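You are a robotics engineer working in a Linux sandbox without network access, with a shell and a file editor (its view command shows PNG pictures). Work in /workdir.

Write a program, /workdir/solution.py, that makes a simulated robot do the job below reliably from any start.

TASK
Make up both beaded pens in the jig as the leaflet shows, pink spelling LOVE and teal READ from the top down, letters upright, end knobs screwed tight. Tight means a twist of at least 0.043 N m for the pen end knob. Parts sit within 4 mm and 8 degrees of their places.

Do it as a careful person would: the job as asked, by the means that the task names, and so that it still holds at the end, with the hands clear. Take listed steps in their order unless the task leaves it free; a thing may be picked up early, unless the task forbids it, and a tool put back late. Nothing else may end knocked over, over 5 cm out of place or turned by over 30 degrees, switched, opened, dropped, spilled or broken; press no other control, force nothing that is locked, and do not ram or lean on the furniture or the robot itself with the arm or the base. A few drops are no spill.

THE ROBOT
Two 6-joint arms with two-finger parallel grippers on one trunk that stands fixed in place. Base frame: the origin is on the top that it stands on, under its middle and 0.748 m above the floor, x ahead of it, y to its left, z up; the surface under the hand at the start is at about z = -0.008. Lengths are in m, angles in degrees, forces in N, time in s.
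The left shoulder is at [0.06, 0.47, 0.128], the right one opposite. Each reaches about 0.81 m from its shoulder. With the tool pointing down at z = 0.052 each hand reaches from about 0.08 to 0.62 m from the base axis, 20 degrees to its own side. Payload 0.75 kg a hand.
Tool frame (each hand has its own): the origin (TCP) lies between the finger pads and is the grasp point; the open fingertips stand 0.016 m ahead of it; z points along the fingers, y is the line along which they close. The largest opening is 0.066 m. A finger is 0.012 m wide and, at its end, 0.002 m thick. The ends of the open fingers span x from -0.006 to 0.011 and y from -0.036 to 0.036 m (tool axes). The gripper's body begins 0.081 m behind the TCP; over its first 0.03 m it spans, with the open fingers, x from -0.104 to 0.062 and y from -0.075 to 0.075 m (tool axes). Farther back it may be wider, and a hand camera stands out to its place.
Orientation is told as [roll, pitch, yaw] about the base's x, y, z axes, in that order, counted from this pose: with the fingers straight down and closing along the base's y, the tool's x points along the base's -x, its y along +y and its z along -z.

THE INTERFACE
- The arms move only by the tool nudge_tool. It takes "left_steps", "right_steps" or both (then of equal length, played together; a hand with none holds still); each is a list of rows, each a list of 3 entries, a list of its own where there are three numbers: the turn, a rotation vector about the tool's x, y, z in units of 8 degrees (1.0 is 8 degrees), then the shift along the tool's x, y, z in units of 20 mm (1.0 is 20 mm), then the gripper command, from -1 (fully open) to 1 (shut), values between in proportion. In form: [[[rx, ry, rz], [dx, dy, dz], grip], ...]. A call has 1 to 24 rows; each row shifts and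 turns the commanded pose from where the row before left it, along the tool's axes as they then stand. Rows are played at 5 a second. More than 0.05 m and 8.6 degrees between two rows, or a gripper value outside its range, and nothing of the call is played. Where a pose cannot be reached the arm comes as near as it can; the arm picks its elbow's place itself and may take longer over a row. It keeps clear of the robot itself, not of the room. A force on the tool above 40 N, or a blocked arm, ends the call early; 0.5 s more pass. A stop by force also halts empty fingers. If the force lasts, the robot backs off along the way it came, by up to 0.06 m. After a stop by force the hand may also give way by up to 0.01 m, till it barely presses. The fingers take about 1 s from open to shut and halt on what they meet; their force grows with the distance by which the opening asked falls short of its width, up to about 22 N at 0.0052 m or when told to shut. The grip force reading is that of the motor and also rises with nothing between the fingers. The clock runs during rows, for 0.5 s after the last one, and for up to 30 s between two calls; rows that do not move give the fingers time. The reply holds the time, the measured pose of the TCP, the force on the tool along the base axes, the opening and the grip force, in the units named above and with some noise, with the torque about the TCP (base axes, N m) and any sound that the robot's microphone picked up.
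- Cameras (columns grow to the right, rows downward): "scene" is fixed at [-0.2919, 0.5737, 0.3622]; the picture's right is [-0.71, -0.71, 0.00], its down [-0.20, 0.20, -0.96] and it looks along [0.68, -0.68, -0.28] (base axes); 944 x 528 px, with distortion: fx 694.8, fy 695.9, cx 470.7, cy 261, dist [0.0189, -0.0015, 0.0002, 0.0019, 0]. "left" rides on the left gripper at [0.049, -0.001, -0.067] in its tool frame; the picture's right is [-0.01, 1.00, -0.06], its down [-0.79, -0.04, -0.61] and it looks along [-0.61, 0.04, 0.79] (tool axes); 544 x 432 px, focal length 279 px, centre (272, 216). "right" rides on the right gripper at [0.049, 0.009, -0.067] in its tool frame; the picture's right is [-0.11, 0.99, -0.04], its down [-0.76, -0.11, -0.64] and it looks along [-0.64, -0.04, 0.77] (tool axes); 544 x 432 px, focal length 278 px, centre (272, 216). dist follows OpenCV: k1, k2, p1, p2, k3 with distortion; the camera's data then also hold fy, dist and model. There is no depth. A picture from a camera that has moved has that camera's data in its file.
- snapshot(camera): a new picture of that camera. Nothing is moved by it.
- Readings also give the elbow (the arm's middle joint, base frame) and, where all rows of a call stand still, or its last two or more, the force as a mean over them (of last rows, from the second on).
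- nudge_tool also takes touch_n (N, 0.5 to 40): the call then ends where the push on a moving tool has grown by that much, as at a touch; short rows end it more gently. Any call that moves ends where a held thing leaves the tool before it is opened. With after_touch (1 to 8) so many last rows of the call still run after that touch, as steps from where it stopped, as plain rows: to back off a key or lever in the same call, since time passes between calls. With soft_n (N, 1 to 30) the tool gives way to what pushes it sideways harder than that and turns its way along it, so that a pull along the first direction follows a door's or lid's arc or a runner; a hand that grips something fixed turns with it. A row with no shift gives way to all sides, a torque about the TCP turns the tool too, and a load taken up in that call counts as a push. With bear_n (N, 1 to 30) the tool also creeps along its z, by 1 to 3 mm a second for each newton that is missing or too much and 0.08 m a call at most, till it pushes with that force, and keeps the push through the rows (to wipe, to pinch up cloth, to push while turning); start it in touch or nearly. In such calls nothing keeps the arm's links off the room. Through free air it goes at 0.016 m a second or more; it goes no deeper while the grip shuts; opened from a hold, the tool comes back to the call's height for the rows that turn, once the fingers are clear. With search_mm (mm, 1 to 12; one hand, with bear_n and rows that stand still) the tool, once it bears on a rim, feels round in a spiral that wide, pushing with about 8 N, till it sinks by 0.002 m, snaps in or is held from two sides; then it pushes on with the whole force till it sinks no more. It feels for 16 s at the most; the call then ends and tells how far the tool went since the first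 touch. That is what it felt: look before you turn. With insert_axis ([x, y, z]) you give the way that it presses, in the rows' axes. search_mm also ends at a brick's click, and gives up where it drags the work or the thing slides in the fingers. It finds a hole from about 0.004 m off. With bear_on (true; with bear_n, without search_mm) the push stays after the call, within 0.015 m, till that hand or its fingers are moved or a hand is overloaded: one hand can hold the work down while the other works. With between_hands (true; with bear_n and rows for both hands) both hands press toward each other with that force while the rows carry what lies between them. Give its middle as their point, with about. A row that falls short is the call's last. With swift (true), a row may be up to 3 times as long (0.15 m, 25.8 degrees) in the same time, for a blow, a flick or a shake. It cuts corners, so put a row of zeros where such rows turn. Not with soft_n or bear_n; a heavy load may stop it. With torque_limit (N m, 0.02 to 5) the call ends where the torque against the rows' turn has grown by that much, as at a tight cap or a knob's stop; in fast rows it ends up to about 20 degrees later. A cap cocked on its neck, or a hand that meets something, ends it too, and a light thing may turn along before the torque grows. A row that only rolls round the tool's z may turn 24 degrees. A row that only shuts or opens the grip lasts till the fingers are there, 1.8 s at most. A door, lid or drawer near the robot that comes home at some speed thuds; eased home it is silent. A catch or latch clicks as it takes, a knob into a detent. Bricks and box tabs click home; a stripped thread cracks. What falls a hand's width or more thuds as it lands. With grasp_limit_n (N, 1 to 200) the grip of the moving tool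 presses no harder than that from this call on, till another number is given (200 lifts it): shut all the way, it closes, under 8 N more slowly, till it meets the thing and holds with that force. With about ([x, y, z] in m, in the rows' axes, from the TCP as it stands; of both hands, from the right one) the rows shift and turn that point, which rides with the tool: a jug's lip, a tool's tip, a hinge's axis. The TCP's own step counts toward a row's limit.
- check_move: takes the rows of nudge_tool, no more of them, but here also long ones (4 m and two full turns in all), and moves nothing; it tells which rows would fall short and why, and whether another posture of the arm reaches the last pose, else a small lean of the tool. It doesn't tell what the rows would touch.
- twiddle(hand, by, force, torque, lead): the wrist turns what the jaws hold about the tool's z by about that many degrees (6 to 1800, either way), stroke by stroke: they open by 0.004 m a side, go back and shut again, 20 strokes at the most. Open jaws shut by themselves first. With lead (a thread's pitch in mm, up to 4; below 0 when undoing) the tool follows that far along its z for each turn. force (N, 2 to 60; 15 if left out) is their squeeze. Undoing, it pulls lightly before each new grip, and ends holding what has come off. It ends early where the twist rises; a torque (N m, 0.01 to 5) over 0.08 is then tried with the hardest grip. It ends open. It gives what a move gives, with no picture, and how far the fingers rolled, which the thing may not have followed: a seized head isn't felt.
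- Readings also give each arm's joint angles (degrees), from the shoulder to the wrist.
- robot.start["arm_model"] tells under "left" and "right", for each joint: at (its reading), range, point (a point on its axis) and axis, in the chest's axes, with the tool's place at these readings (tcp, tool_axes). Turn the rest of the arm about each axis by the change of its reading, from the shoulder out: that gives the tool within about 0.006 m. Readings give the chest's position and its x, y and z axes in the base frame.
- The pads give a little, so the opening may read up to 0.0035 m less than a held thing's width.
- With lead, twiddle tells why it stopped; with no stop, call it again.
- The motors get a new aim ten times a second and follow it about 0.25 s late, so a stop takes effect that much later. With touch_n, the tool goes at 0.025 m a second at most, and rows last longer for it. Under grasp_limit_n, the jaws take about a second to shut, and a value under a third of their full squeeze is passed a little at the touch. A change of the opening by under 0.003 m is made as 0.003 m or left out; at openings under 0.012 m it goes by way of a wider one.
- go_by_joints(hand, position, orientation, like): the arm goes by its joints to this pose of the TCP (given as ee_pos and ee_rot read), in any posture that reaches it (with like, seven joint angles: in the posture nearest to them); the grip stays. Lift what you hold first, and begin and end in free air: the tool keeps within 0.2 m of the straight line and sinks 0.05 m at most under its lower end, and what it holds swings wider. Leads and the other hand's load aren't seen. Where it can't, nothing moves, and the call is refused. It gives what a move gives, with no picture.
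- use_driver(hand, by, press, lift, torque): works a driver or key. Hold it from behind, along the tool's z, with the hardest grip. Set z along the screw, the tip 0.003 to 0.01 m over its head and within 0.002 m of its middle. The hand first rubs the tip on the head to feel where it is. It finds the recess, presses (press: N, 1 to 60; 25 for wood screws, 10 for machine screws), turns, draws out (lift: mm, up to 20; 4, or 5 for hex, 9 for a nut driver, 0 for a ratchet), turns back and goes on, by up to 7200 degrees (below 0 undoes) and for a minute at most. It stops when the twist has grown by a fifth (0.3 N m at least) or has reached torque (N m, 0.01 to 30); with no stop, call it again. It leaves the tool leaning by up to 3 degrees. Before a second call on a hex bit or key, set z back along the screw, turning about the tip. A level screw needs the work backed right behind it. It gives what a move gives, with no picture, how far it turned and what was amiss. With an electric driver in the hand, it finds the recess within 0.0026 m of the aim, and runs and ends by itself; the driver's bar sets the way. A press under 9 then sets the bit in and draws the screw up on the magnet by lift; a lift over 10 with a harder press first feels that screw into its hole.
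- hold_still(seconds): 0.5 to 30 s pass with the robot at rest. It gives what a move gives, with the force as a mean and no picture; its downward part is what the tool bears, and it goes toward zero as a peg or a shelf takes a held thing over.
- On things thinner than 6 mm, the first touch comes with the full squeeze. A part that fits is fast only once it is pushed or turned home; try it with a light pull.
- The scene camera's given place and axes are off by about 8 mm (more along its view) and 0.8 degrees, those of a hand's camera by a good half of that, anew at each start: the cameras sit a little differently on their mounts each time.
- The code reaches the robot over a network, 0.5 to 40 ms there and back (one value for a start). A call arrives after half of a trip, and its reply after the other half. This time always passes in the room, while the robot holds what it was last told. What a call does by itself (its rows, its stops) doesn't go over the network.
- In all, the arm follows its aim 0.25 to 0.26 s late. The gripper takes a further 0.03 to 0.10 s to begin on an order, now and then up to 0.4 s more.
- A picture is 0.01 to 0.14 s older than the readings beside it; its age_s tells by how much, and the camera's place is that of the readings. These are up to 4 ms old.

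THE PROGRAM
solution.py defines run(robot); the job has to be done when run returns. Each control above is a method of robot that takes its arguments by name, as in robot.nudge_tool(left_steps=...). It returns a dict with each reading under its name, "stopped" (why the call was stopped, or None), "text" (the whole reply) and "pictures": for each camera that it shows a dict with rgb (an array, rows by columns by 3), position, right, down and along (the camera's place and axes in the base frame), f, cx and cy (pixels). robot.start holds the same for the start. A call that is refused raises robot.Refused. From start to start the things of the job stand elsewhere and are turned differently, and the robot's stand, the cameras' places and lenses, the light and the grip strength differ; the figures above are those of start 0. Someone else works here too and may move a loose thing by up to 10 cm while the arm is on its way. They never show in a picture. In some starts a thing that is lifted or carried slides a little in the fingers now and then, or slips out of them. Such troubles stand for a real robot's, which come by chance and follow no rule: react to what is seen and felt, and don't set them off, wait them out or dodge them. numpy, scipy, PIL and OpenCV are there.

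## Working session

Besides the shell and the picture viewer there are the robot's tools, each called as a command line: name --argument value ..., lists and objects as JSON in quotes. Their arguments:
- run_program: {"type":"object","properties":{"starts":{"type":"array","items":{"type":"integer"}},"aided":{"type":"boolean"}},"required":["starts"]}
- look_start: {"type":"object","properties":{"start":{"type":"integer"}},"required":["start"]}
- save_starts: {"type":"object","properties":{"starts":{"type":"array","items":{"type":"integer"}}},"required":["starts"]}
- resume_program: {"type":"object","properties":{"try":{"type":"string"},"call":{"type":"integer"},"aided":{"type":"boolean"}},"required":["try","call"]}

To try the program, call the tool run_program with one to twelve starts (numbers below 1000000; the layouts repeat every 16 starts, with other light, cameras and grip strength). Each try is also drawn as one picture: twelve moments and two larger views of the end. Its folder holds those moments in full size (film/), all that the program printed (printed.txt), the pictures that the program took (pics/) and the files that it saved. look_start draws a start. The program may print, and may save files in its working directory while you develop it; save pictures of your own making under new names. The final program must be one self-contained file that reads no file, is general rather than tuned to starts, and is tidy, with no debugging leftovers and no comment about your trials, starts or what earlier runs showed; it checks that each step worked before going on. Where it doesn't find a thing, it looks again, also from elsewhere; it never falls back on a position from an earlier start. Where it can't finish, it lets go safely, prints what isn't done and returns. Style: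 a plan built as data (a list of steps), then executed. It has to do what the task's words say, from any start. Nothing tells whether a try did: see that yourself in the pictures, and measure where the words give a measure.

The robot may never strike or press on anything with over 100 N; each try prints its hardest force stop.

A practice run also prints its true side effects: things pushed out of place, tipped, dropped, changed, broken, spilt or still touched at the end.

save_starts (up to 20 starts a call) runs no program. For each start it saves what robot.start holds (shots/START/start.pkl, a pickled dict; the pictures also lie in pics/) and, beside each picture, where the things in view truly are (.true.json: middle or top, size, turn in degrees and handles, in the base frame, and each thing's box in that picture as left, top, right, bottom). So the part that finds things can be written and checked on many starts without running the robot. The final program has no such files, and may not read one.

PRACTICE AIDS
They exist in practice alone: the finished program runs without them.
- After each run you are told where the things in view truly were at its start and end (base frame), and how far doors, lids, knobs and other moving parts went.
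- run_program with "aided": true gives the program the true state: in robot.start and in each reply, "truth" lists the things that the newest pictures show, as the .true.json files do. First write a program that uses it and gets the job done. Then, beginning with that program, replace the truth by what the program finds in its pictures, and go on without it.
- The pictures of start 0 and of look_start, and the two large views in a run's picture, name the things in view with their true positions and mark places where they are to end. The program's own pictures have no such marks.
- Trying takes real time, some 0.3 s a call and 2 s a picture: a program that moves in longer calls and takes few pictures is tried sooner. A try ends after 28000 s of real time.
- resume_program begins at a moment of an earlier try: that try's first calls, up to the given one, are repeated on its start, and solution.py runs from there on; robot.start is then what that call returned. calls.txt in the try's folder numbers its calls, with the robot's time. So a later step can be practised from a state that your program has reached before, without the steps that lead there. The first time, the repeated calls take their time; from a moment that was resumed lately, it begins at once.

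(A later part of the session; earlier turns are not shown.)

```bash
cd /workdir && for s in 35 37 39 40 44 45 46 48; do echo == $s; grep -h -E "squared|  square " runs/037_start$s/dbg.txt | cut -c1-220; done; cat tools/dbg.py; cat tools/build.py; ls runs/037_start35; tail -5 runs/037_start35/printed.txt
```

```text
== 35
#1523   square left 2.334
#1599   squared pin:0 whi:2 pur:1 ora:1 red:1 pen:39
#1599   square right 1.94
#1675   squared tea:0 gre:3 yel:3 whi:3 blu:0 pen:39
== 37
#1339   square left 2.017
#1452   squared pin:-3 whi:-2 pur:-2 ora:-2 red:-3 pen:19
#1452   square right 2.045
#1540   squared tea:-3 gre:-2 yel:-1 whi:-2 blu:-1 pen:-43
== 39
#1496   square left 2.617
#1590   squared pin:-5 whi:1 pur:-1 ora:-3 red:-2 pen:0
#1590   square right 1.914
#1660   squared tea:-3 gre:-3 yel:-3 whi:-2 blu:-3 pen:-18
== 40
#1639   square left 2.494
#1738   squared pin:0 whi:-1 pur:-2 ora:-1 red:-2 pen:38
#1738   square right 1.804
#1856   squared tea:0 gre:-2 yel:-2 whi:-2 blu:-2 pen:-2
== 44
#1445   square left 2.623
#1544   squared pin:1 whi:-4 pur:-2 ora:-3 red:-3 pen:4
#1544   square right 1.822
#1665   squared tea:-1 gre:1 yel:1 whi:0 blu:-3 pen:13
== 45
#1623   square left 2.2
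#1704   squared pin:-1 whi:-1 pur:-1 ora:-1 red:-1 pen:-7
#1704   square right 1.826
#1796   squared tea:0 gre:-3 yel:-3 whi:-3 blu:-4 pen:-45
== 46
#1451   square left 1.903
#1556   squared pin:-4 whi:2 pur:1 ora:-0 red:2 pen:36
#1556   square right 2.179
#1638   squared tea:-4 gre:-2 yel:-3 whi:-3 blu:-1 pen:-9
== 48
#1542   square left 2.267
#1655   squared pin:-0 whi:-2 pur:-1 ora:-1 red:-1 pen:22
#1655   square right 2.073
#1761   squared tea:-1 gre:3 yel:-0 whi:-0 blu:-1 pen:21

import pickle,time
np.set_printoptions(suppress=True,linewidth=200,precision=3)
REC=[None]
def _f(a):
    if isinstance(a,(float,np.floating)): return f'{a:.3f}'.rstrip('0')
    if isinstance(a,np.ndarray): return '['+' '.join(_f(x) for x in a.ravel().astype(float))+']'
    if isinstance(a,(list,tuple)): return '('+' '.join(_f(x) for x in a)+')'
    return str(a)
def DBG(*a): print(f'#{len(REC[0].log)-1 if REC[0] else 0}',*[_f(x) for x in a],file=open('dbg.txt','a'))
class Rec:
    def __init__(s,robot):
        s.robot=robot;s.start=robot.start;s.Refused=robot.Refused;s.log=[];REC[0]=s;s.truth=[];s.add('start',{},robot.start)
    def add(s,name,kw,r):
        d={k:v for k,v in r.items() if k!='pictures'}
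        d['pictures']={c:{k:v for k,v in p.items() if k!='rgb'} for c,p in r.get('pictures',{}).items()}
        if r.get('pictures') and 'truth' in r: s.truth=r['truth']
        s.log.append((name,dict(kw),d))
    def __getattr__(s,name):
        def f(**kw):
            r=getattr(s.robot,name)(**kw);s.add(name,kw,r)
            if r['stopped']: DBG('STOP',name,r['stopped'])
            return r
        return f
    def save(s): pickle.dump(s.log,open('log.pkl','wb'))
def TR(name): return [t for t in REC[0].truth if name in t['name']]
def dump(b,name='state.pkl',**more):
    pickle.dump(dict(arms=[{k:v for k,v in a.__dict__.items() if k not in('robot','reply')} for a in b.arms],jig=b.jig,level=b.level,size=b.size,call=len(REC[0].log)-1,**more),open(name,'wb'))
LET=dict(red='L',orange='O',purple='V',white='E',blue='R',yellow='A',green='D')
KINDS=[Kind('barrel','pink'),Kind('barrel','teal')]+[Kind('bead',c,l) for c,l in LET.items()]+[Kind('bead','white','E')]+[Kind('knob','gold')]*2
def TT(name):
    for t in TR(name): DBG('TRUE',t['name'],np.array(t['centre']),t['yaw'],t['tilt'],t['foot_top_z'])
def observe(b,a,p,d=.14):
    o=b.other(a);o.opening=FULL_OPENING
    for dist in (d,d+.05,d+.12):
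      for lean in (60,50,40):
        for dh in (0,-30,30):
            g=o.aimed_at(p,dist,o.bearing(p)+dh*DEG,lean*DEG)
            if b.can_be(o,g,.03,things=a.balls(a.q)): b.go(o,g);return o.look()
def save_all(b,tb,name='state.pkl',**more):
    dump(b,name,parts=[(p.kind.__dict__,p.pose,p.mark) for p in tb.parts],tops=b.tops,**more);DBG('SAVED',name)
def restore(robot,d,name='state.pkl'):
    st=pickle.load(open(f'/workdir/runs/{d}/{name}','rb'));b=Bench(robot)
    for a,v in zip(b.arms,st['arms']):
        a.__dict__.update({k:x for k,x in v.items() if k not in('q','width')})
    b.jig,b.level,b.size,b.tops=st['jig'],st['level'],st['size'],st['tops']
    tb=Table(b,KINDS);tb.parts=[Part(Kind(**k),p,m) for k,p,m in st['parts']]
    return b,tb,st
def save_job(job,n):
    b,tb=job.bench,job.table
    dump(b,f's{n}.pkl',parts=[(p.kind.__dict__,p.pose,p.mark) for p in tb.parts],doubtful=[(p.kind.__dict__,p.pose,p.mark) for p in tb.doubtful],tops=b.tops,open_places=b.open_places,kinds=[k.__dict__ for k in tb.kinds])
def restore_job(robot,d,n):
    st=pickle.load(open(f'/workdir/runs/{d}/s{n}.pkl','rb'));job=Job(robot);b,tb=job.bench,job.table
    for a,v in zip(b.arms,st['arms']):
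        a.__dict__.update({k:x for k,x in v.items() if k not in('q','width')})
    b.jig,b.level,b.size,b.tops,b.open_places=st['jig'],st['level'],st['size'],st['tops'],st['open_places']
    tb.parts=[Part(Kind(**k),p,m) for k,p,m in st['parts']];tb.doubtful=[Part(Kind(**k),p,m) for k,p,m in st['doubtful']];tb.kinds=[Kind(**k) for k in st['kinds']]
    return job
def resume(robot,d,n,stop=99,sweep=False):
    job=restore_job(robot,d,n);b,tb=job.bench,job.table
    if sweep: tb.overview=[tb.scene(v) for a in b.arms for v in b.sweep(a)]
    for i,step in list(enumerate(PLAN))[n:stop]:
        DBG("STEP",i,step);save_job(job,i);job.carry_out(step)
    job.withdraw();return job
def yaws(b,a):
    if 'truth' not in b.robot.start: return ''
    jy=heading_of(b.jig[:,0])/DEG;a.look();pen=min(SOCKET_Y,key=lambda p:norm(b.socket(p)[:2]-carry(a.pose,TIPS+.02*EZ)[:2]))
    T=sorted([t for t in REC[0].truth if norm(np.array(t['centre'][:2])-b.socket(pen)[:2])<.02],key=lambda t:t['centre'][2])
    return ' '.join(f"{t['name'][:3]}:{wrap(t['yaw']-jy-30*('barrel' in t['name']),60 if 'barrel' in t['name'] else 90):.0f}" for t in T)
# usage: build.py [exp file]  -> solution.py ; with --final strips the DBG lines
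import sys,glob,re
src=''.join(open(f).read() for f in sorted(glob.glob('/workdir/src/[0-9]*.py')))
if '--final' in sys.argv:
    src=''.join(l for l in src.splitlines(True) if not l.lstrip().startswith('DBG'))
    src=src.rstrip()+'\n'
else:
    src+=open('/workdir/tools/dbg.py').read()
    if len(sys.argv)>1: src+=open(sys.argv[1]).read()
    src+='\n_run=run\ndef run(robot):\n    r=Rec(robot)\n    try: _run(r)\n    except Exception:\n        import traceback;DBG(traceback.format_exc()[-900:]);print("CRASH")\n    finally: r.save()\n'
compile(src,'solution.py','exec')
open('/workdir/solution.py','w').write(src)
calls.txt
dbg.txt
film
film.png
log.pkl
pics
printed.txt
s0.pkl
s1.pkl
s10.pkl
s11.pkl
s12.pkl
s13.pkl
s14.pkl
s15.pkl
s16.pkl
s17.pkl
s18.pkl
s19.pkl
s2.pkl
s20.pkl
s21.pkl
s22.pkl
s23.pkl
s24.pkl
s25.pkl
s26.pkl
s3.pkl
s4.pkl
s5.pkl
s6.pkl
s7.pkl
s8.pkl
s9.pkl
solution.py
```

```bash
cd /workdir && cat src/10_geom.py src/20_shapes.py src/30_vision.py
```

```text
"""Makes up two beaded pens in their jig.

The hand cameras are first set against the fingers and the jig, which tells where the
soft arms truly are. A plan of steps (barrels, beads, knobs) is then carried out; each
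step looks for its part, watches it in the fingers and checks its own result.
"""
import itertools
from contextlib import suppress
from dataclasses import dataclass, replace
from functools import lru_cache

import cv2
import numpy as np
from numpy.linalg import inv, norm
from scipy.ndimage import binary_erosion, binary_fill_holes
from scipy.optimize import least_squares
from scipy.spatial.transform import Rotation

MM = 0.001
DEG = np.pi / 180
EX, EY, EZ = np.eye(3)


class Trouble(Exception):
    """Something did not work; the step in hand may be tried again."""


class Slipped(Trouble):
    """A move ended early because the fingers lost their hold."""


# ---------------------------------------------------------------- geometry

def unit(v):
    return v / np.maximum(norm(v, axis=-1, keepdims=True), 1e-12)


def wrap(angle, period=2 * np.pi):
    return (angle + period / 2) % period - period / 2


def angle_between(a, b):
    return np.arccos(np.clip(unit(a) @ unit(b), -1, 1))


def turn(axis, angle):
    """Pose(s) turned about the coordinate axis 'x', 'y' or 'z'."""
    i, j = {"x": (1, 2), "y": (2, 0), "z": (0, 1)}[axis]
    pose = np.zeros(np.shape(angle) + (4, 4)) + np.eye(4)
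    pose[..., i, i] = pose[..., j, j] = np.cos(angle)
    pose[..., j, i] = np.sin(angle)
    pose[..., i, j] = -pose[..., j, i]
    return pose


def shift(offset):
    pose = np.eye(4)
    pose[:3, 3] = offset
    return pose


def screw(six):
    """Pose from a shift and a rotation vector."""
    pose = shift(six[:3])
    pose[:3, :3] = cv2.Rodrigues(np.array(six[3:6], float))[0]
    return pose


def scaled(factor):
    return np.diag([factor, factor, factor, 1.0])


def carry(pose, points):
    return points @ pose[:3, :3].T + pose[:3, 3]


def rotvec(pose):
    return Rotation.from_matrix(pose[:3, :3]).as_rotvec()


def pose_error(goal, pose):
    """Shift and rotation vector, in base axes, that lead from pose to goal."""
    return np.r_[goal[:3, 3] - pose[:3, 3], rotvec(goal @ inv(pose))]


def frame(origin, z_axis, x_hint):
    pose = shift(origin)
    z_axis = unit(z_axis)
    y_axis = unit(np.cross(z_axis, x_hint))
    pose[:3, :3] = np.c_[np.cross(y_axis, z_axis), y_axis, z_axis]
    return pose


def heading_of(vector):
    return np.arctan2(vector[1], vector[0])


# ---------------------------------------------------------------- the arms' build

SIDE = {"left": 1, "right": -1}
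UPPER_ARM = np.array([0.05955, 0, 0.3])
FOREARM = 0.3
WRIST_TO_TCP = 0.1997
JOINT_RANGE = DEG * np.array([[-150, -85, 30, -165, 14, -168], [150, 67, 165, 165, 121, 168]])
TIPS = np.array([0.003, 0, 0.016])     # the middle between the fingertips, tool frame


def shoulder(hand):
    return np.array([0.06, 0.47 * SIDE[hand], 0.128])


def links(hand, q):
    """Poses of the shoulder, elbow, wrist and TCP for joint angles (..., 6)."""
    q = np.moveaxis(q, -1, 0)
    s = -SIDE[hand]
    upper = shift(shoulder(hand)) @ turn("z", s * q[0]) @ turn("y", q[1])
    elbow = upper @ shift(UPPER_ARM) @ turn("y", q[2])
    wrist = elbow @ shift(FOREARM * EZ) @ turn("z", s * q[3]) @ turn("y", q[4])
    return upper, elbow, wrist, wrist @ turn("z", s * q[5]) @ shift(WRIST_TO_TCP * EZ)


def forward(hand, q):
    return links(hand, q)[3]


def inverse(hand, pose):
    """Joint angles for a TCP pose; beyond reach they are those of a straight elbow."""
    s = -SIDE[hand]
    wrist = pose[:3, 3] - WRIST_TO_TCP * pose[:3, 2] - shoulder(hand)
    upper, crank = norm(UPPER_ARM), np.arctan2(UPPER_ARM[0], UPPER_ARM[2])
    cosine = (wrist @ wrist - upper ** 2 - FOREARM ** 2) / (2 * upper * FOREARM)
    bend = np.arccos(np.clip(cosine, -1, 1))
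    dip = (np.arctan2(norm(wrist[:2]), wrist[2])
           - np.arctan2(FOREARM * np.sin(bend), upper + FOREARM * np.cos(bend)))
    rest = (turn("z", heading_of(wrist)) @ turn("y", dip + bend)).T @ pose
    return np.array([s * heading_of(wrist), dip - crank, bend + crank,
                     s * heading_of(rest[:2, 2]), np.arccos(np.clip(rest[2, 2], -1, 1)),
                     s * np.arctan2(rest[2, 1], -rest[2, 0])])


def joint_room(q):
    """How far the joints stay inside their working range; negative outside it."""
    return min(np.min(q - JOINT_RANGE[0]), np.min(JOINT_RANGE[1] - q))


def hand_pose(tips, heading, lean=0.0):
    """Tool pose with the fingertips at a point, pointing down and leaning toward a heading."""
    return shift(tips) @ turn("z", heading) @ turn("y", np.pi - lean) @ shift(-TIPS)


# ---------------------------------------------------------------- shapes
# Sizes are nominal: the whole set is larger or smaller by one factor, measured on the jig.

SOCKET_Y = {"pink": 42 * MM, "teal": -42 * MM}
SOCKET_TOP = 55.3 * MM
SOCKET_RADIUS = 13.8 * MM
PLATE = MM * np.array([[-41.4, -79.3, 0], [33.0, 79.3, 13.5]])
BEAD_EDGE, BEAD_HOLE = 14.6 * MM, 2.68 * MM
KNOB_RADIUS, KNOB_HEIGHT = 7.55 * MM, 17 * MM
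ROD_RADIUS = 2 * MM
PEN_REST = 10 * MM                             # the rest that the barrels lie on
PEN_SEAT = 65 * MM                             # a seated barrel's middle, above the table
PEN_TOP = 178 * MM                             # a finished pen's top, above the table
COLLAR_END, ROD_END = 37.5 * MM, 104 * MM      # along a pen from its barrel's middle
LABEL_X, LABEL_HALF = -30.85 * MM, MM * np.array([6.95, 22.85])


def rectangle(low, high):
    return np.array([[low[0], low[1]], [high[0], low[1]], [high[0], high[1]], [low[0], high[1]]])


def polygon(radius, corners, centre=(0, 0)):
    angles = np.arange(corners) * 2 * np.pi / corners
    return np.c_[np.cos(angles), np.sin(angles)] * radius + centre


def prism_corners(outline, bottom, top):
    return np.array([[*point, z] for point in outline for z in (bottom, top)])


def sides_of(outline):
    """Start, end and outward normal of each side of an anticlockwise polygon."""
    return [(a, b, unit(np.array([b[1] - a[1], a[0] - b[0], 0])))
            for a, b in zip(outline, np.roll(outline, -1, 0))]


def level_edges(outline, z, faces):
    """Edges round a polygon; faces(normal) gives the normals of the faces that meet there."""
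    return [([*a, z], [*b, z], *faces(normal)) for a, b, normal in sides_of(outline)]


def upright_edges(outline, bottom, top):
    sides = sides_of(outline)
    return [([*a, bottom], [*a, top], normal, sides[i - 1][2])
            for i, (a, _, normal) in enumerate(sides)]


class Faceted:
    """A shape of straight edges, each given by its ends and the normals of its two faces."""

    def __init__(self, edges, step, margin=0.0, creases=1.0):
        rows = []
        for a, b, first, second in np.array(edges, float):
            count = max(1, round(norm(b - a) / step))
            for t in margin + (1 - 2 * margin) * (np.arange(count) + 0.5) / count:
                rows.append([a + t * (b - a), unit(b - a), first, second])
        self.points, self.tangents, self.first, self.second = np.swapaxes(rows, 0, 1)
        self.creases = creases

    def outline(self, eye):
        """Edge points seen from eye: places, tangents, outward (on the rim) and weights."""
        sight = unit(eye - self.points)
        facing = np.c_[(sight * self.first).sum(1), (sight * self.second).sum(1)]
        rim = facing.min(1) < 0
        weight = np.where(rim, 1.0, self.creases) * (facing.max(1) > 0.12)
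        return self.points, self.tangents, (self.first + self.second) * rim[:, None], weight


class Convex:
    """A convex shape given by its corners, with edges that may be seen on its faces."""

    def __init__(self, corners, count, markings=None):
        self.corners, self.count, self.markings = corners, count, markings
        self.middle = corners.mean(0)

    def outline(self, eye):
        seen = carry(inv(frame(eye, self.middle - eye, np.array([0.5, 0.7, 0.2]))), self.corners)
        flat = seen[:, :2] / seen[:, 2:]
        loop = cv2.convexHull(np.float32(1000 * flat), returnPoints=False).ravel()
        loop = np.r_[loop, loop[0]]
        run = np.r_[0, np.cumsum(norm(np.diff(flat[loop], axis=0), axis=1))]
        at = np.interp((np.arange(self.count) + 0.5) / self.count * run[-1], run, range(len(run)))
        first, second = self.corners[loop[at.astype(int)]], self.corners[loop[at.astype(int) + 1]]
        points = first + (second - first) * (at % 1)[:, None]
        outward = unit(np.cross(second - first, points - eye))
        rim = (points, np.cross(outward, unit(points - eye)), outward, np.ones(self.count))
        if self.markings is None:
            return rim
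        return tuple(np.concatenate(pair) for pair in zip(rim, self.markings.outline(eye)))


def turned(profile, corners=24):
    """Corners of a shape turned about z from a profile of (radius, height) in mm."""
    return MM * np.vstack([np.c_[polygon(radius, corners), np.full(corners, height)]
                           for radius, height in profile])


def bead_shape(edge=BEAD_EDGE, rounding=0.9 * MM, hole=BEAD_HOLE):
    """A cube with rounded edges and a hole along z, about its middle."""
    signs = np.array(list(itertools.product((1, -1), repeat=3)))
    corner = edge / 2 + rounding * (unit(np.maximum(signs[:-1], 0)) - 1)
    mouths = [side for up in (1, -1) for side in
              level_edges(polygon(hole, 14), up * edge / 2, lambda n: (up * EZ, up * EZ))]
    return Convex((signs[:, None] * corner).reshape(-1, 3), 48, Faceted(mouths, 1.0))


def finger_shape(side):
    """The edges by which a finger's end stands out in its own camera."""
    near, tip, tip_in, tip_far, far = MM * np.array(
        [[14.3, 14.99, -14], [8.3, 1.73, 16], [8.3, -0.06, 16], [-1.53, -0.06, 16.1],
         [-12.39, 2.97, -14]]) * [1, side, 1]
    toward_camera = unit(np.array([0.55, 0, -0.8]))
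    edges = [(a, b, toward_camera + 0.1 * outward, 0.1 * outward - toward_camera)
             for a, b, outward in ((near, tip, EX + side * EY), (tip_in, tip_far, -side * EY),
                                   (tip_far, far, -side * EY))]
    return Faceted(edges, 2 * MM, margin=0.06)


def finger_hulls(width):
    """Convex pieces (corner points, tool frame) that cover both fingers."""
    sections = MM * np.array([
        [[8.4, -0.1, 16], [8.4, 1.8, 16], [-1.6, -0.1, 16.1], [-1.6, 1.8, 16]],
        [[17.6, 4.5, -30], [17.6, 22.1, -30], [-18.2, 4.5, -30], [-18.2, 22, -30]],
        [[31, 6, -48], [31, 28, -48], [-29, 7, -58], [-29, 28, -58]]])
    return [(np.vstack(sections[i:i + 2]) + width / 2 * EY) * [1, side, 1]
            for side in (1, -1) for i in (0, 1)]


def socket_shape():
    outer = polygon(SOCKET_RADIUS, 6)
    edges = (level_edges(outer, SOCKET_TOP, lambda n: (EZ, n))
             + level_edges(outer, PLATE[1, 2], lambda n: (n, -EZ))
             + upright_edges(outer, PLATE[1, 2], SOCKET_TOP)
             + level_edges(polygon(9.4 * MM, 6), SOCKET_TOP, lambda n: (EZ, EZ)))
    return Faceted(edges, 3 * MM, margin=0.1, creases=0.6)


BEAD = bead_shape()
KNOB = Convex(turned([(7.2, -8.5), (7.55, -8), (7.55, 4), (6.6, 6), (4.2, 7.7), (1.5, 8.5)]), 48)
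BARREL = Convex(turned([(5.3, -34), (7, -30), (7, 33)], 6), 90)
FINGERS = {side: finger_shape(side) for side in (1, -1)}
SOCKET = socket_shape()
SOCKET_HULL = prism_corners(polygon(SOCKET_RADIUS, 6), PLATE[1, 2], SOCKET_TOP)
PLATE_HULL = prism_corners(rectangle(*PLATE), *PLATE[:, 2])
PLATE_SHAPE = Faceted(level_edges(rectangle(*PLATE), PLATE[1, 2], lambda n: (EZ, n))
                      + level_edges(rectangle(*PLATE), 0, lambda n: (n, -EZ)),
                      4 * MM, margin=0.04, creases=0)
LABEL = Faceted(level_edges(rectangle(-LABEL_HALF, LABEL_HALF), PLATE[1, 2],
                            lambda n: (EZ + 0.01 * n, 0.01 * n - EZ)), 3 * MM, margin=0.05)


# ---------------------------------------------------------------- pictures

# Hue (degrees), its tolerance and the least saturation of each paint, after white balance.
PAINTS = {"pink": (338, 27, 0.22), "teal": (184, 24, 0.2), "red": (355, 17, 0.38),
          "orange": (26, 11, 0.45), "yellow": (50, 12, 0.42), "green": (133, 26, 0.24),
          "blue": (219, 16, 0.33), "purple": (268, 28, 0.22), "gold": (42, 17, 0.38),
          "deep gold": (43, 15, 0.57)}


def sample(image, pixels, how=cv2.INTER_LINEAR):
    pixels = pixels.astype(np.float32)
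    if pixels.ndim == 2:
        return sample(image, pixels[None], how)[0]
    return cv2.remap(image, pixels[..., 0], pixels[..., 1], how)


class View:
    """A hand camera's picture with the posture that it was taken in."""

    def __init__(self, picture, arm):
        self.arm, self.q, self.width = arm, arm.q.copy(), arm.width
        self.focal = picture["f"]
        self.centre = np.array([picture["cx"], picture["cy"]]) - 0.5
        self.raw = np.array(picture["rgb"], np.uint8)

    @property
    def rgb(self):
        return cv2.GaussianBlur(np.float32(self.raw), (0, 0), 0.6)

    @property
    @lru_cache(4)
    def slopes(self):
        return [cv2.Scharr(self.rgb, -1, *order, scale=1 / 32) for order in ((1, 0), (0, 1))]

    @property
    def pose(self):
        return self.arm.pose_at(self.q) @ self.arm.mount

    def project(self, points):
        """Pixels of points given in the camera's frame."""
        return points[..., :2] / np.maximum(points[..., 2:], 2 * MM) * self.focal + self.centre

    def pixels(self, points):
        return self.project(carry(inv(self.pose), points))

    def on_level(self, pixels, z):
        """Where the rays through these pixels meet a level plane."""
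        pose = self.pose
        flat = (np.asarray(pixels, float) - self.centre) / self.focal
        rays = np.concatenate([flat, np.ones_like(flat[..., :1])], -1) @ pose[:3, :3].T
        return pose[:3, 3] + rays * (z - pose[2, 3]) / np.minimum(rays[..., 2:], -1e-3)

    def covered(self, hulls, margin=2):
        """Mask of what convex bodies (corner points, camera frame) cover."""
        mask = np.zeros(self.raw.shape[:2], np.uint8)
        for corners in hulls:
            if corners[:, 2].min() > 0:
                hull = cv2.convexHull(np.int32(np.round(self.project(corners))))
                cv2.fillConvexPoly(mask, hull, 1)
        return cv2.dilate(mask, np.ones((2 * margin + 1,) * 2, np.uint8)) > 0

    def clear(self, hulls=(), margin=2):
        """Mask of what neither the own fingers nor these bodies (base frame) hide."""
        own = [carry(inv(self.arm.mount), hull) for hull in finger_hulls(self.width)]
        to_camera = inv(self.pose)
        mask = ~self.covered(own + [carry(to_camera, hull) for hull in hulls], margin)
        mask[:2] = mask[-2:] = mask[:, :2] = mask[:, -2:] = False
        return mask.astype(np.float32)

    @lru_cache(2)
    def hsv(self):
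        balanced = cv2.transform(self.rgb, np.diag(self.arm.balance / 255))
        return cv2.split(cv2.cvtColor(balanced, cv2.COLOR_RGB2HSV))

    @lru_cache(12)
    def marks(self, paint):
        """How much each pixel looks like a letter or a hole within that paint, from 0 to 1."""
        hue, saturation, value = self.hsv()
        if paint != "white":
            value = value * saturation * np.maximum(np.cos((hue - PAINTS[paint][0]) * DEG), 0)
        broadest = 15 if paint == "white" else 21
        ground = cv2.morphologyEx(value, cv2.MORPH_CLOSE, np.ones((broadest, broadest)))
        return np.clip(1.5 * (ground - value) / (ground + 0.01), 0, 1).astype(np.float32)

    @lru_cache(24)
    def tint(self, paint):
        """How much each pixel looks like that paint, from 0 to 1."""
        hue, saturation, value = self.hsv()
        bright = value / np.percentile(value[::4, ::4], 70)
        if paint == "black":
            like = np.clip(1.5 - 1.5 * bright, 0, 1)
        elif paint == "white":
            like = np.clip((0.4 - saturation) / 0.12, 0, 1) * np.clip(5 * bright - 1.7, 0, 1)
        else:
            middle, tolerance, least = PAINTS[paint]
            if paint == "gold":
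                ground = (saturation * np.cos((hue - middle) * DEG))[self.clear() > 0]
                least += 0.5 * max(np.median(ground[::7]), 0)
            astray = 180 - abs(180 - abs(hue - middle))
            like = (np.clip(2 - 1.5 * astray / tolerance, 0, 1)
                    * np.clip(0.5 + (saturation - least) / 0.16, 0, 1) * (value > 0.1))
            if paint == "gold":
                like = np.maximum(like, binary_erosion(binary_fill_holes(like > 0.4)))
        return like.astype(np.float32)


def patches(mask, least):
    """Pixel lists (column, row) of the connected patches of a mask."""
    count, labels, stats, _ = cv2.connectedComponentsWithStats(mask.astype(np.uint8))
    return [np.argwhere(labels == i)[:, ::-1] for i in range(1, count)
            if stats[i, cv2.CC_STAT_AREA] >= least]


# ---------------------------------------------------------------- fitting shapes to pictures

@dataclass
class Sight:
    """A shape in a picture, with the mask of where it can be seen and its paint."""
    view: View
    shape: object
    clear: np.ndarray
    paint: str = None

    def match(self, pose, reach):
        """Seeks the picture's edges within reach (pixels) across the shape's edges."""
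        view = self.view
        points, tangents, outward, weight = self.shape.outline(inv(pose)[:3, 3])
        pixels = view.project(carry(pose, points))
        seen = (weight > 0) & (sample(self.clear, pixels) > 0.99)
        if not seen.any():
            return None
        points, pixels, outward, weight = points[seen], pixels[seen], outward[seen], weight[seen]
        along = view.project(carry(pose, points + 1e-4 * tangents[seen])) - pixels
        across = unit(along[:, ::-1] * [1, -1])
        out = view.project(carry(pose, points + 1e-4 * unit(outward))) - pixels
        across *= np.where((across * out).sum(1) < 0, -1, 1)[:, None]

        offsets = np.arange(-reach - 0.5, reach + 0.6, 0.5)
        probes = pixels[:, None] + across[:, None] * offsets[:, None]
        slope = sum(sample(image, probes, cv2.INTER_CUBIC) * across[:, None, i:i + 1]
                    for i, image in enumerate(view.slopes))
        strength = norm(slope, axis=-1)
        before, here, after = strength[:, :-2], strength[:, 1:-1], strength[:, 2:]
        probes = probes[:, 1:-1]
        peak = (here > before) & (here >= after) & (sample(self.clear, probes) > 0.5)
        bend = np.minimum(before - 2 * here + after, -1e-6)
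        gaps = np.where(peak, offsets[1:-1] + 0.25 * (before - after) / bend, 0)
        score = peak * np.sqrt(here) * np.exp(-(gaps / reach) ** 2)
        if self.paint:
            tint, step = view.tint(self.paint), 1.5 * across[:, None]
            fall = sample(tint, probes - step) - sample(tint, probes + step)
            score *= np.where(outward.any(1)[:, None], np.clip(0.25 + fall, 0.05, 1), 1)
        best = np.arange(len(points)), score.argmax(1)
        trust = np.clip((here[best] * peak[best] - 2.5) / 6, 0, 1)
        return points, across, gaps[best], weight, trust


@dataclass
class Fit:
    x: np.ndarray
    spread: np.ndarray      # standard deviation of each number of x
    found: np.ndarray       # for each sight, how many edge points lie on an edge of the picture
    sought: np.ndarray      # and how many were looked for

    def share(self, sights=slice(None)):
        return np.sum(self.found[sights]) / max(np.sum(self.sought[sights]), 6)


def fit_shapes(sights, poses, guess, sigma, reaches, prior=None):
    """Finds the numbers x at which each sight's shape, at poses(x), lies on its picture.

    poses(x) lists the shapes' poses in their cameras' frames. x starts at guess and is
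    held to prior within about sigma; reaches are the search widths of the rounds.
    """
    x = np.array(guess, float)
    prior = x.copy() if prior is None else prior
    sigma = np.asarray(sigma, float)
    found, sought = np.zeros((2, len(sights)))
    for reach in reaches:
        base = np.array(poses(x))
        change = np.array([poses(x + step) for step in np.diag(1e-3 * sigma)]) - base
        normal, pull = np.eye(len(x)), (prior - x) / sigma
        for i, sight in enumerate(sights):
            matched = sight.match(base[i], reach)
            if matched is None:
                found[i] = sought[i] = 0
                continue
            points, across, gaps, weight, trust = matched
            seen = carry(base[i], points)
            lever = np.c_[across, -(across * seen[:, :2]).sum(1) / seen[:, 2]]
            lever *= 1e3 * sight.view.focal / seen[:, 2:]
            outer = lever[:, :, None] * np.c_[points, np.ones(len(points))][:, None]
            jacobian = outer.reshape(-1, 12) @ change[:, i, :3].reshape(-1, 12).T
            noise = 0.25 * reach
            firm = weight * trust / (1 + (gaps / noise) ** 2) / (1.5 * noise) ** 2
            normal += jacobian.T @ (jacobian * firm[:, None])
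            pull += jacobian.T @ (firm * gaps)
            found[i], sought[i] = weight @ (trust * np.exp(-gaps ** 2)), weight.sum()
        x += sigma * np.linalg.solve(normal, pull)
    return Fit(x, sigma * np.sqrt(np.diag(inv(normal))), found, sought)
```

```bash
cd /workdir && cat src/35_parts.py src/37_rod.py src/40_arm.py
```

```text
# ---------------------------------------------------------------- recognising the parts

LETTERING = """
+#########+.....  .....++++++.....  .#######++#####.  .++++++++++++++.
+#########+.....  ....########....  +#######++#####+  .##############.
+#########+.....  ...##########...  +#######++#####+  .##############.
.+########+.....  ..#####++#####..  .#######.+#####.  ..+####+...+###.
..+#####........  .+####...+####+.  ..#####+..+###..  ...####+....###.
..+#####........  .+####....####+.  ..+####+..+###..  ...####+....###.
..+#####........  .#####....#####.  ..+#####..###+..  ..+#####++......
..+#####........  .####+....#####.  ...#####..###...  ...#######......
..+#####....+++.  .####+....#####.  ...#####..###...  ...#######......
..+#####...+###+  .#####....#####.  ...+####++##+...  ..+#####+...+++.
..+#####...+###+  .+####....####+.  ...+####+###+...  ...####+....###.
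..+#####...####+  .+####+..+####+.  ....########....  ..+####+....###.
.##############+  ..#####++#####..  ....########....  ..+#####++++###.
+##############+  ..+##########...  ....+######+....  .##############.
.##############+  ...+########....  .....######+....  .##############.
.##############.  .....++++++.....  .....######.....  .+############+.

+###########....  ...#######+.....  .##########+....
+############+..  ...########.....  +###########+...
+#############..  ...########+....  +############+..
.######+######..  ...+#######+....  .#############+.
..#####..#####..  ....+#++####....  ..#####..######.
..#####..+####..  ....##+.####....  ..#####..+#####.
..#####++#####..  ....##..####+...  ..#####...#####+
..###########...  ...+##..####+...  ..#####...#####+
..###########...  ...+##++#####...  ..#####...#####+
..###########+..  ...##########...  ..#####...#####+
..#####.+####+..  ..+###+++####+..  ..#####..+#####.
..####+..####+..  ..+##....####+..  ..#####..######.
.######+.######.  .+###+..+#####+.  .#############+.
.#######.######+  .#####..#######.  +#############..
.#######.+#####.  .#####..#######.  +###########+...
.######+..+####.  .+####..#######.  .#########++....
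"""
GLYPHS = {letter: np.float32([[".+#".index(sign) / 2 for sign in row.split()[i]]
                              for row in block.splitlines()])
          for letters, block in zip(("LOVE", "RAD"), LETTERING.strip().split("\n\n"))
          for i, letter in enumerate(letters)}
BLACK_LETTERS = "EAO"
LETTER_FACES = [frame(BEAD_EDGE / 2 * n, n, np.cross(EZ, n)) for n in (EX, EY, -EX, -EY)]


@dataclass(frozen=True)
class Kind:
    form: str
    paint: str
    letter: str = ""

    def __str__(self):
        return " ".join(filter(None, (self.paint, self.letter, self.form)))

    @property
    def shape(self):
        return {"bead": BEAD, "knob": KNOB, "barrel": BARREL}[self.form]

    def prints(self):
        """What is not in the part's paint: square pictures, each with the frame of its face."""
        hole = cv2.circle(np.zeros((31, 31), np.float32), (15, 15), 5, 1.0, -1)
        if self.form != "bead":
            return [(hole, frame(-KNOB_HEIGHT / 2 * EZ, -EZ, EX))] * (self.form == "knob")
        return ([(hole, frame(BEAD_EDGE / 2 * n, n, EX)) for n in (EZ, -EZ)]
                + [(np.pad(GLYPHS[self.letter], 4), face) for face in LETTER_FACES])


def sketch(view, kind, pose):
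    """How a part would look: the corner of its window, its silhouette and its print there."""
    seen = inv(view.pose) @ pose
    pixels = view.project(carry(seen, kind.shape.corners))
    border = 3 + int(0.1 * np.ptp(pixels, axis=0).min())
    corner = np.floor(pixels.min(0)).astype(int) - border
    size = np.minimum(np.ceil(pixels.max(0)).astype(int) + border + 1 - corner, 500)
    body = np.zeros(size[::-1], np.uint8)
    cv2.fillConvexPoly(body, cv2.convexHull(np.int32(16 * (pixels - corner))), 255, cv2.LINE_AA, 4)
    ink = np.zeros(size[::-1], np.float32)
    square = rectangle((-0.5, -0.5), (0.5, 0.5))
    for picture, face in kind.prints():
        face = seen @ face
        if unit(face[:3, 2]) @ unit(face[:3, 3]) < -0.15:
            quad = view.project(carry(face, BEAD_EDGE * np.c_[square, np.zeros(4)])) - corner
            warp = cv2.getPerspectiveTransform(
                np.float32((square * [1, -1] + 0.5) * len(picture) - 0.5), np.float32(quad))
            ink += cv2.warpPerspective(picture, warp, tuple(size))
    return corner, np.float32(body / 255), cv2.GaussianBlur(ink, (0, 0), 0.8)


def window(image, corner, size):
    return cv2.warpAffine(image, np.c_[np.eye(2), -corner], tuple(size), flags=cv2.INTER_NEAREST)


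def correlation(seen, shown, expected, region):
    """Correlation of a pattern with what a picture shows of its region, for every shift."""
    def total(picture, pattern):
        return cv2.matchTemplate(shown * picture, region * pattern, cv2.TM_CCORR)

    area = np.maximum(total(1, 1), 1)
    mean_seen, mean_expected = total(seen, 1) / area, total(1, expected) / area
    together = total(seen, expected) / area - mean_seen * mean_expected
    spread = (np.maximum(total(seen ** 2, 1) / area - mean_seen ** 2, 0.015)
              * np.maximum(total(1, expected ** 2) / area - mean_expected ** 2, 0.025))
    return together / np.sqrt(spread) * np.minimum(1, 2 * area / (region.sum() + 1))


def likeness(view, kind, pose, clear, reach=0):
    """How well the picture agrees with a part shifted by up to reach pixels, and that shift."""
    corner, body, ink = sketch(view, kind, pose)
    images = clear, view.tint(kind.paint), view.marks(kind.paint)
    shown, paint, marks = (window(image, corner - reach, np.add(body.shape[::-1], 2 * reach))
                           for image in images)
    rim = 5 + 2 * (min(body.shape) // 14)
    scores = []
    if kind.paint != "white":
        scores.append(correlation(paint, shown, body - 0.6 * ink,
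                                  cv2.dilate(body, np.ones((rim, rim)))))
    if kind.form == "bead":
        scores.append(correlation(marks, shown, ink, cv2.erode(body, np.ones((3, 3)))))
    _, best, _, place = cv2.minMaxLoc(np.mean(scores, 0))
    return best, np.array(place) - reach


def reading(scenes, kind, pose):
    """How well the faces of a bead show its letter, the right way up for this pose."""
    grid = (np.dstack(np.meshgrid(range(48), range(47, -1, -1), 23.5)) - 23.5) * BEAD_EDGE / 48
    glyph = np.pad(cv2.resize(GLYPHS[kind.letter], (32, 32)), 3)
    glyph *= -1 if kind.letter in BLACK_LETTERS else 1
    marks, weights = [0.6], [1.0]
    for (view, clear), face in itertools.product(scenes, pose @ LETTER_FACES):
        pixels = view.pixels(carry(face, grid))
        if (angle_between(face[:3, 2], view.pose[:3, 3] - face[:3, 3]) < 70 * DEG
                and sample(clear, pixels[6:-6, 6:-6]).mean() > 0.9):
            sides = norm(pixels[[0, -1], [-1, 0]] - pixels[0, 0], axis=1) + 1
            expected = cv2.GaussianBlur(glyph, (0, 0), 40 / sides[0], sigmaY=40 / sides[1])
            seen = np.float32(sample(view.raw, pixels, cv2.INTER_CUBIC).mean(2))
            marks.append(cv2.matchTemplate(seen, expected, cv2.TM_CCOEFF_NORMED).max())
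            weights.append(sides.min() ** 2)
    return np.average(marks, weights=weights)


def match_part(view, kind, poses, clear, within, level=True):
    """The best of some poses of a part, each moved by up to a distance, and its likeness.

    A part is moved on its level, or else at its distance from the camera.
    """
    camera, results = view.pose, []
    for pose in poses:
        seen = carry(inv(camera), pose[:3, 3])
        if seen[2] < 0.03 or abs(seen[:2]).max() > 1.2 * seen[2]:
            continue
        score, step = likeness(view, kind, pose, clear, int(within * view.focal / seen[2]) + 1)
        moved = pose.copy()
        moved[:3, 3] = (view.on_level(view.project(seen) + step, pose[2, 3]) if level else
                        carry(camera, seen + np.r_[step * seen[2] / view.focal, 0]))
        results.append((score, moved))
    return max(results, key=lambda result: result[0], default=(0.0, poses[0]))


def fit_pose(sights, pose, sigma, axes=np.eye(4), reaches=(4, 3, 2, 2), prior=None):
    """Sets shapes that share a pose onto their edges, starting from that pose.

    sigma tells how far it may shift (mm) from prior along these axes and turn (degrees).
    """
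    cameras = [inv(sight.view.pose) for sight in sights]
    pivot = frame(pose[:3, 3], axes[:3, 2], axes[:3, 0])
    rest = inv(pivot) @ pose
    offset = np.zeros(3) if prior is None else carry(inv(pivot), prior[:3, 3])
    fit = fit_shapes(sights, lambda x: [camera @ pivot @ screw(x) @ rest for camera in cameras],
                     np.zeros(6), np.repeat([MM, DEG], 3) * sigma, reaches, np.r_[offset, 0, 0, 0])
    return pivot @ screw(fit.x) @ rest, fit


def sight_of(view, kind, clear):
    return Sight(view, kind.shape, clear, None if kind.paint == "white" else kind.paint)


def lying(kind, place, heading, tilt, level, size):
    """The pose of a part that rests on a level with its axis tilted toward a heading."""
    pose = turn("z", heading) @ turn("y", tilt) @ turn("z", 90 * DEG) @ scaled(size)
    return shift([*place[:2], level - carry(pose, kind.shape.corners)[:, 2].min()]) @ pose


def tilt_of(pose):
    return angle_between(pose[:3, 2], EZ)


def on_side(pose):
    return 45 * DEG < tilt_of(pose) < 135 * DEG


def ways_to_lie(kind, place, level, size, tilts=(0, 90, 180), step=15):
    for tilt in tilts:
        for heading in range(0, 360 if tilt == 90 else 90 if kind.form == "bead" else 1, step):
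            yield lying(kind, place, heading * DEG, tilt * DEG, level, size)


def fitting_colours(view, kind, pose, clear):
    """From 0 to 1: whether a part's plain surface shows its paint, with bare table round it."""
    corner, body, ink = sketch(view, kind, pose)

    def share(paint, region):
        region = region * window(clear, corner, body.shape[::-1]) > 0.8
        painted = window(view.tint(paint), corner, body.shape[::-1])[region]
        return (painted.sum() + 2) / (len(painted) + 2)

    plain = "deep gold" if kind.paint == "gold" else kind.paint
    return (min(1, share(plain, cv2.erode(body - ink, np.ones((2, 2)))) / 0.6)
            * min(1, 0.7 + 0.5 * share("white", 1 - cv2.dilate(body, np.ones((5, 5))))))


def judge(view, kind, poses, clear, within):
    """The best of some poses of a part on the table, with a mark from 0 to 1."""
    score, pose = match_part(view, kind, poses, clear, within)
    return score and score * fitting_colours(view, kind, pose, clear), pose


def glimpses(view, kind, clear, level, size, tilts):
    """Likeness and rough pose of what may be parts of a kind in a view of the table."""
    mask = np.uint8((view.marks if kind.paint == "white" else view.tint)(kind.paint) * clear > 0.45)
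    mask = cv2.morphologyEx(mask, cv2.MORPH_CLOSE, np.ones((5, 5), np.uint8))
    for patch in patches(mask, 10):
        points = view.on_level(patch, level + 8 * MM)
        middle = points.mean(0)
        breadth = np.sqrt(len(patch)) * carry(inv(view.pose), middle)[2] / view.focal
        if not (-0.02 < middle[0] < 0.57 and abs(middle[1]) < 0.66
                and norm(middle - view.pose[:3, 3]) < 0.42
                and breadth > (3 if kind.paint == "white" else 8) * MM):
            continue
        if kind.form == "barrel":
            along = np.linalg.svd(points - middle, full_matrices=False)[2][0]
            poses = [lying(kind, middle, heading_of(along), 90 * DEG, level, size)]
        elif breadth < 30 * MM:
            poses = list(ways_to_lie(kind, middle, level, size, tilts, 30))
        else:
            continue
        score, pose = judge(view, kind, poses, clear, 7 * MM)
        if score > 0.45:
            yield score, pose


def showing(scenes, kind, pose):
    """The scenes that have a good view of a part at this pose."""
    return [(view, clear) for view, clear in scenes
            if sample(clear, view.pixels(carry(pose, kind.shape.corners))).mean() > 0.7
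            and norm(pose[:3, 3] - view.pose[:3, 3]) < 0.42]


def sightings(scenes, kind, level, size, tilts=(0,)):
    """Marks and poses, best first, of what looks like a kind of part in all views that show it.

    Each scene is a view with the mask of where the table is seen in it.
    """
    levels = (level + PEN_REST, level) if kind.form == "barrel" else (level,)
    guesses = [guess for view, clear in scenes for level in levels
               for guess in glimpses(view, kind, clear, level, size, tilts)]
    results = []
    for _, pose in sorted(guesses, key=lambda guess: -guess[0]):
        if all(norm(pose[:3, 3] - other[:3, 3]) > 9 * MM for _, other in results):
            marks = [judge(view, kind, [pose], clear, 3 * MM)[0]
                     for view, clear in showing(scenes, kind, pose)]
            results.append((np.mean(marks) if marks else 0.4, pose))
    return sorted(results, key=lambda result: -result[0])


# ---------------------------------------------------------------- a pen's bright rod

def rod_evidence(view, clear, ends, axes, length):
    """How clearly a view shows the outline of the last stretch of each of some rods.

    The rods are given by their ends and their axes, whose length is the size of the set.
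    """
    eye = view.pose[:3, 3]
    domes = ends - ROD_RADIUS * axes
    side = unit(np.cross(axes, domes - eye))[:, None]
    up = unit(np.cross(domes - eye, side[:, 0]))[:, None]
    stem = domes[:, None] - np.linspace(0, length, 14)[:, None] * axes[:, None]
    arc = np.linspace(-70, 70, 6)[:, None] * DEG
    stretches = (stem, side), (stem, -side), (domes[:, None], np.cos(arc) * up + np.sin(arc) * side)

    def edge(pixels, outward):
        across, down = (sample(slope, pixels) for slope in view.slopes)
        normal = norm(across * outward[..., :1] + down * outward[..., 1:], axis=-1)
        strength = np.maximum(1.5 * normal - 0.5 * np.hypot(*norm([across, down], axis=-1)), 0)
        return strength / (strength + 7) * sample(clear, pixels)

    marks = []
    for middles, outward in stretches:
        rim = view.pixels(middles + ROD_RADIUS * norm(axes[0]) * outward)
        outward = unit(rim - view.pixels(middles))
        marks.append(np.mean(edge(rim, outward) - 0.5 * edge(rim + 2.5 * outward, outward), 1))
    return (np.sum(marks, 0) + np.min(marks, 0)) / 4


def find_rod_end(scenes, pen, length, within):
    """Where the rod ends of a pen that has about this pose, and how clearly it is seen there."""
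    pivot, guess = carry(pen, np.outer([-25 * MM, ROD_END], EZ))
    for reach, step in ((within, 0.5 * MM), (np.full(3, 0.5 * MM), 0.1 * MM)):
        grid = np.meshgrid(*(np.arange(-far, far + step / 2, step) for far in reach))
        ends = guess + np.stack(grid, -1).reshape(-1, 3)
        marks = np.mean([rod_evidence(view, clear, ends, norm(pen[:3, 2]) * unit(ends - pivot), length)
                         for view, clear in scenes], 0)
        guess = ends[marks.argmax()]
    return guess, marks.max()


# ---------------------------------------------------------------- one arm

# A joint follows its command only once that leads or trails it by about this much.
PLAY = DEG * np.array([[-0.16, -0.9, -0.38, -0.05, -0.18, -0.15],
                       [0.16, 0.4, 0.38, 0.05, 0.1, 0.15]])
# How large the errors of an arm may be: of its joints, its foot's place and its camera's seat.
ERROR_SIGMA = np.r_[DEG * np.array([0.9, 0.5, 0.4, 3, 2, 3]),
                    MM * np.array([4, 4, 1.5]), DEG * np.array([0.25, 0.25, 0.1]),
                    MM * np.array([0.4, 0.4, 0.8]), DEG * np.array([0.15, 0.2, 0.1])]
FULL_OPENING = 0.066
# Balls (x, y, z, radius in the tool frame) that cover the hand, and one finger when shut.
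HAND_BALLS = MM * np.array([[51, 0, -73, 16], [-90, 0, -115, 32], [-45, 0, -120, 22],
                            *([0, y, -88, 24] for y in (-61, -30, 0, 30, 61)),
                            [0, 0, -120, 30], [0, 0, -155, 38], [0, 0, -200, 42]])
FINGER_BALLS = MM * np.array([[1, 1, 14, 3], [6, 1, 14, 3], [-1, 2.5, 8, 4.5], [6, 2.5, 8, 4.5],
                              [-2, 5, 0, 6.5], [6, 5, 0, 6.5], [1, 7, -12, 13], [0, 12, -28, 18],
                              [0, 16, -50, 27]])
GAZE = np.array([-0.37, 0, 0.93])      # where the camera sees past the fingers, tool frame


def camera_pose(picture):
    return frame(np.array(picture["position"]), np.array(picture["along"]),
                 np.array(picture["right"]))


class Arm:
    """Moves one arm and knows, once calibrated, where its tool and camera truly are."""

    def __init__(self, robot, hand):
        self.robot, self.hand = robot, hand
        self.errors = np.zeros(len(ERROR_SIGMA))
        self.play, self.lead = PLAY.copy(), np.zeros(6)
        self.balance = np.ones(3)
        self.load = np.zeros((0, 4))
        self.note(robot.start)
        self.opening = self.width
        self.told_mount = inv(forward(hand, self.q)) @ camera_pose(self.picture())
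        self.mount = self.told_mount

    def picture(self):
        return self.robot.snapshot(camera=self.hand)["pictures"][self.hand]

    def note(self, reply):
        def reading(name):
            return np.array(reply[f"{self.hand}_{name}"])

        roll, pitch, yaw = DEG * reading("ee_rot")
        told = (shift(reading("ee_pos")) @ turn("z", yaw) @ turn("y", pitch) @ turn("x", roll)
                @ turn("y", np.pi))
        self.q = inverse(self.hand, told)
        self.width = float(reading("gripper_width"))
        self.force = reading("ft_force")
        self.twist = -reading("wrist_torque") @ told[:3, 2]     # against a clockwise roll
        self.reply = reply

    def look(self):
        picture = self.picture()
        self.q = inverse(self.hand, camera_pose(picture) @ inv(self.told_mount))
        return View(picture, self)

    def pose_at(self, q, errors=None):
        offsets, foot, seat = np.split(self.errors if errors is None else errors, 3)
        return self.footing(foot) @ forward(self.hand, q + offsets) @ screw(seat)

    def footing(self, error):
        return shift(shoulder(self.hand)) @ screw(error) @ shift(-shoulder(self.hand))

    @property
    def pose(self):
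        return self.pose_at(self.q)

    def joints_for(self, pose):
        offsets, foot, seat = np.split(self.errors, 3)
        return inverse(self.hand, inv(self.footing(foot)) @ pose @ inv(screw(seat))) - offsets

    def reaches(self, pose):
        return joint_room(self.joints_for(pose)) > 0

    def balls(self, q, opening=None):
        """Middles (..., count, 3) and radii of balls that cover the arm.

        The hand is taken as it is now, with its load, or else empty at the given opening.
        """
        upper, elbow, wrist, tcp = links(self.hand, q + self.errors[:6])
        finger = FINGER_BALLS + [0, (opening or max(self.opening, self.width)) / 2, 0, 0]
        balls = np.vstack([HAND_BALLS, finger, finger * [1, -1, 1, 1], *([] if opening else [self.load])])
        parts = np.linspace(0.2, 1, 5)
        middles = [tcp[..., :3, :3] @ balls[:, :3].T + tcp[..., :3, 3:]]
        middles += [a[..., :3, 3:] * (1 - parts) + b[..., :3, 3:] * parts
                    for a, b in ((wrist, elbow), (elbow, upper))]
        middles = np.swapaxes(np.concatenate(middles, -1), -1, -2)
        return carry(self.footing(self.errors[6:12]), middles), np.r_[balls[:, 3], [0.05] * 10]

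    def aimed_at(self, target, distance, heading, lean, roll=0.0):
        """The tool pose from which the camera sees a point clear of the fingers."""
        pose = hand_pose(np.zeros(3), heading, lean) @ turn("z", roll)
        return shift(target - carry(pose, self.mount[:3, 3] + distance * GAZE)) @ pose

    def bearing(self, point):
        return heading_of(point - shoulder(self.hand))

    def send(self, rows, **options):
        """Plays rows of (turn, shift)."""
        grip = float(np.clip(1 - 2 * self.opening / FULL_OPENING, -1, 1))
        steps = [[(row[:3] / (8 * DEG)).tolist(), (row[3:] / 0.02).tolist(), grip] for row in rows]
        for first in range(0, len(steps), 24):
            options[f"{self.hand}_steps"] = steps[first:first + 24]
            try:
                self.note(self.robot.nudge_tool(**options))
            except self.robot.Refused as refusal:
                raise Trouble(refusal) from refusal
            if self.reply["stopped"]:
                self.lead = np.zeros(6)
                reason = self.reply["stopped"]
                raise (Slipped if "left the tool" in reason else Trouble)(reason)

    def follow(self, path, stride=0.035, rest=2, **options):
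        """Goes through joint postures, leading each joint by its play."""
        aims, at, lead = [self.q + self.lead], self.q, self.lead
        for q in path:
            lead = np.where(abs(q - at) < 0.02 * DEG, lead, np.where(q < at, *self.play))
            probe = forward(self.hand, np.linspace(aims[-1], q + lead, 9))
            moves = np.array([pose_error(b, a) for a, b in zip(probe, probe[1:])])
            count = max(8 * norm(moves[:, :3], axis=1).max() / stride,
                        8 * norm(moves[:, 3:], axis=1).max() / (7.5 * DEG),
                        abs(q - at).max() / (10 * DEG))
            aims += list(np.linspace(aims[-1], q + lead, int(count) + 2)[1:])
            at = q
        poses = forward(self.hand, np.array(aims))
        rows = [np.r_[rotvec(step), step[:3, 3]] for step in inv(poses[:-1]) @ poses[1:]]
        self.lead = lead
        self.send(rows + [np.zeros(6)] * rest, **options)

    def line_to(self, goal):
        """Joint postures along the straight way to a pose."""
        start = self.pose
        error = pose_error(goal, start)
        count = int(max(norm(error[:3]) / 0.015, norm(error[3:]) / (6 * DEG))) + 1
        path = []
        for part in np.arange(1, count + 1) / count:
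            pose = screw(np.r_[0, 0, 0, part * error[3:]]) @ start
            pose[:3, 3] = start[:3, 3] + part * error[:3]
            path.append(self.joints_for(pose))
        return path

    def slide(self, goal, stride=0.016, **options):
        self.follow(self.line_to(goal), stride, **options)

    def correct(self, goal, slack, **options):
        """One small move toward a pose that spares the joints with much play from reversing.

        slack tells how much each of the six errors (base axes, at the fingertips) matters.
        """
        pose = self.pose @ shift(TIPS)
        error = pose_error(goal @ shift(TIPS), pose) / slack
        jacobian = np.array([pose_error(self.pose_at(self.q + step) @ shift(TIPS), pose)
                             for step in 1e-4 * np.eye(6)]).T / 1e-4 / slack[:, None]
        choices, band = [], np.ptp(self.play, axis=0)
        for frozen in itertools.product((0, 1), repeat=3):
            stiff = np.diag(0.7 / DEG + 1e5 * np.r_[frozen, 0, 0, 0])
            move = np.linalg.solve(jacobian.T @ jacobian + stiff ** 2, jacobian.T @ error)
            reverses = (move * self.lead <= 0) & (abs(move) > 0.02 * DEG)
            doubt = norm(jacobian, axis=0) * 0.15 * band * reverses
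            choices.append((norm(jacobian @ move - error) ** 2 + doubt @ doubt, move, reverses))
        _, move, reverses = min(choices, key=lambda choice: choice[0])
        aim = self.q + move
        self.follow([aim], 0.008, **options)
        band += 0.15 * reverses * np.sign(move) * (aim - self.q)
        self.play = PLAY * np.clip(band / np.ptp(PLAY, axis=0), 0.3, 1.8)

    def settle(self, goal, across=0.5 * MM, height=1.5 * MM, rounds=8):
        """Creeps to a pose till the fingertips are within the tolerances; gives the last view."""
        slack = np.r_[across, across, height, np.full(3, 1.0 * DEG)]
        for _ in range(rounds):
            if self.force[2] > 8:
                raise Trouble(f"the {self.hand} hand bears on something")
            view = self.look()
            error = pose_error(goal @ shift(TIPS), self.pose @ shift(TIPS))
            if norm(error[:2]) < across and abs(error[2]) < height and norm(error[3:]) < 1.5 * DEG:
                return view
            self.correct(goal, slack)
        return self.look()

    def grip(self, opening, **options):
        self.opening = opening
        self.send([np.zeros(6)] * 2, **options)
```

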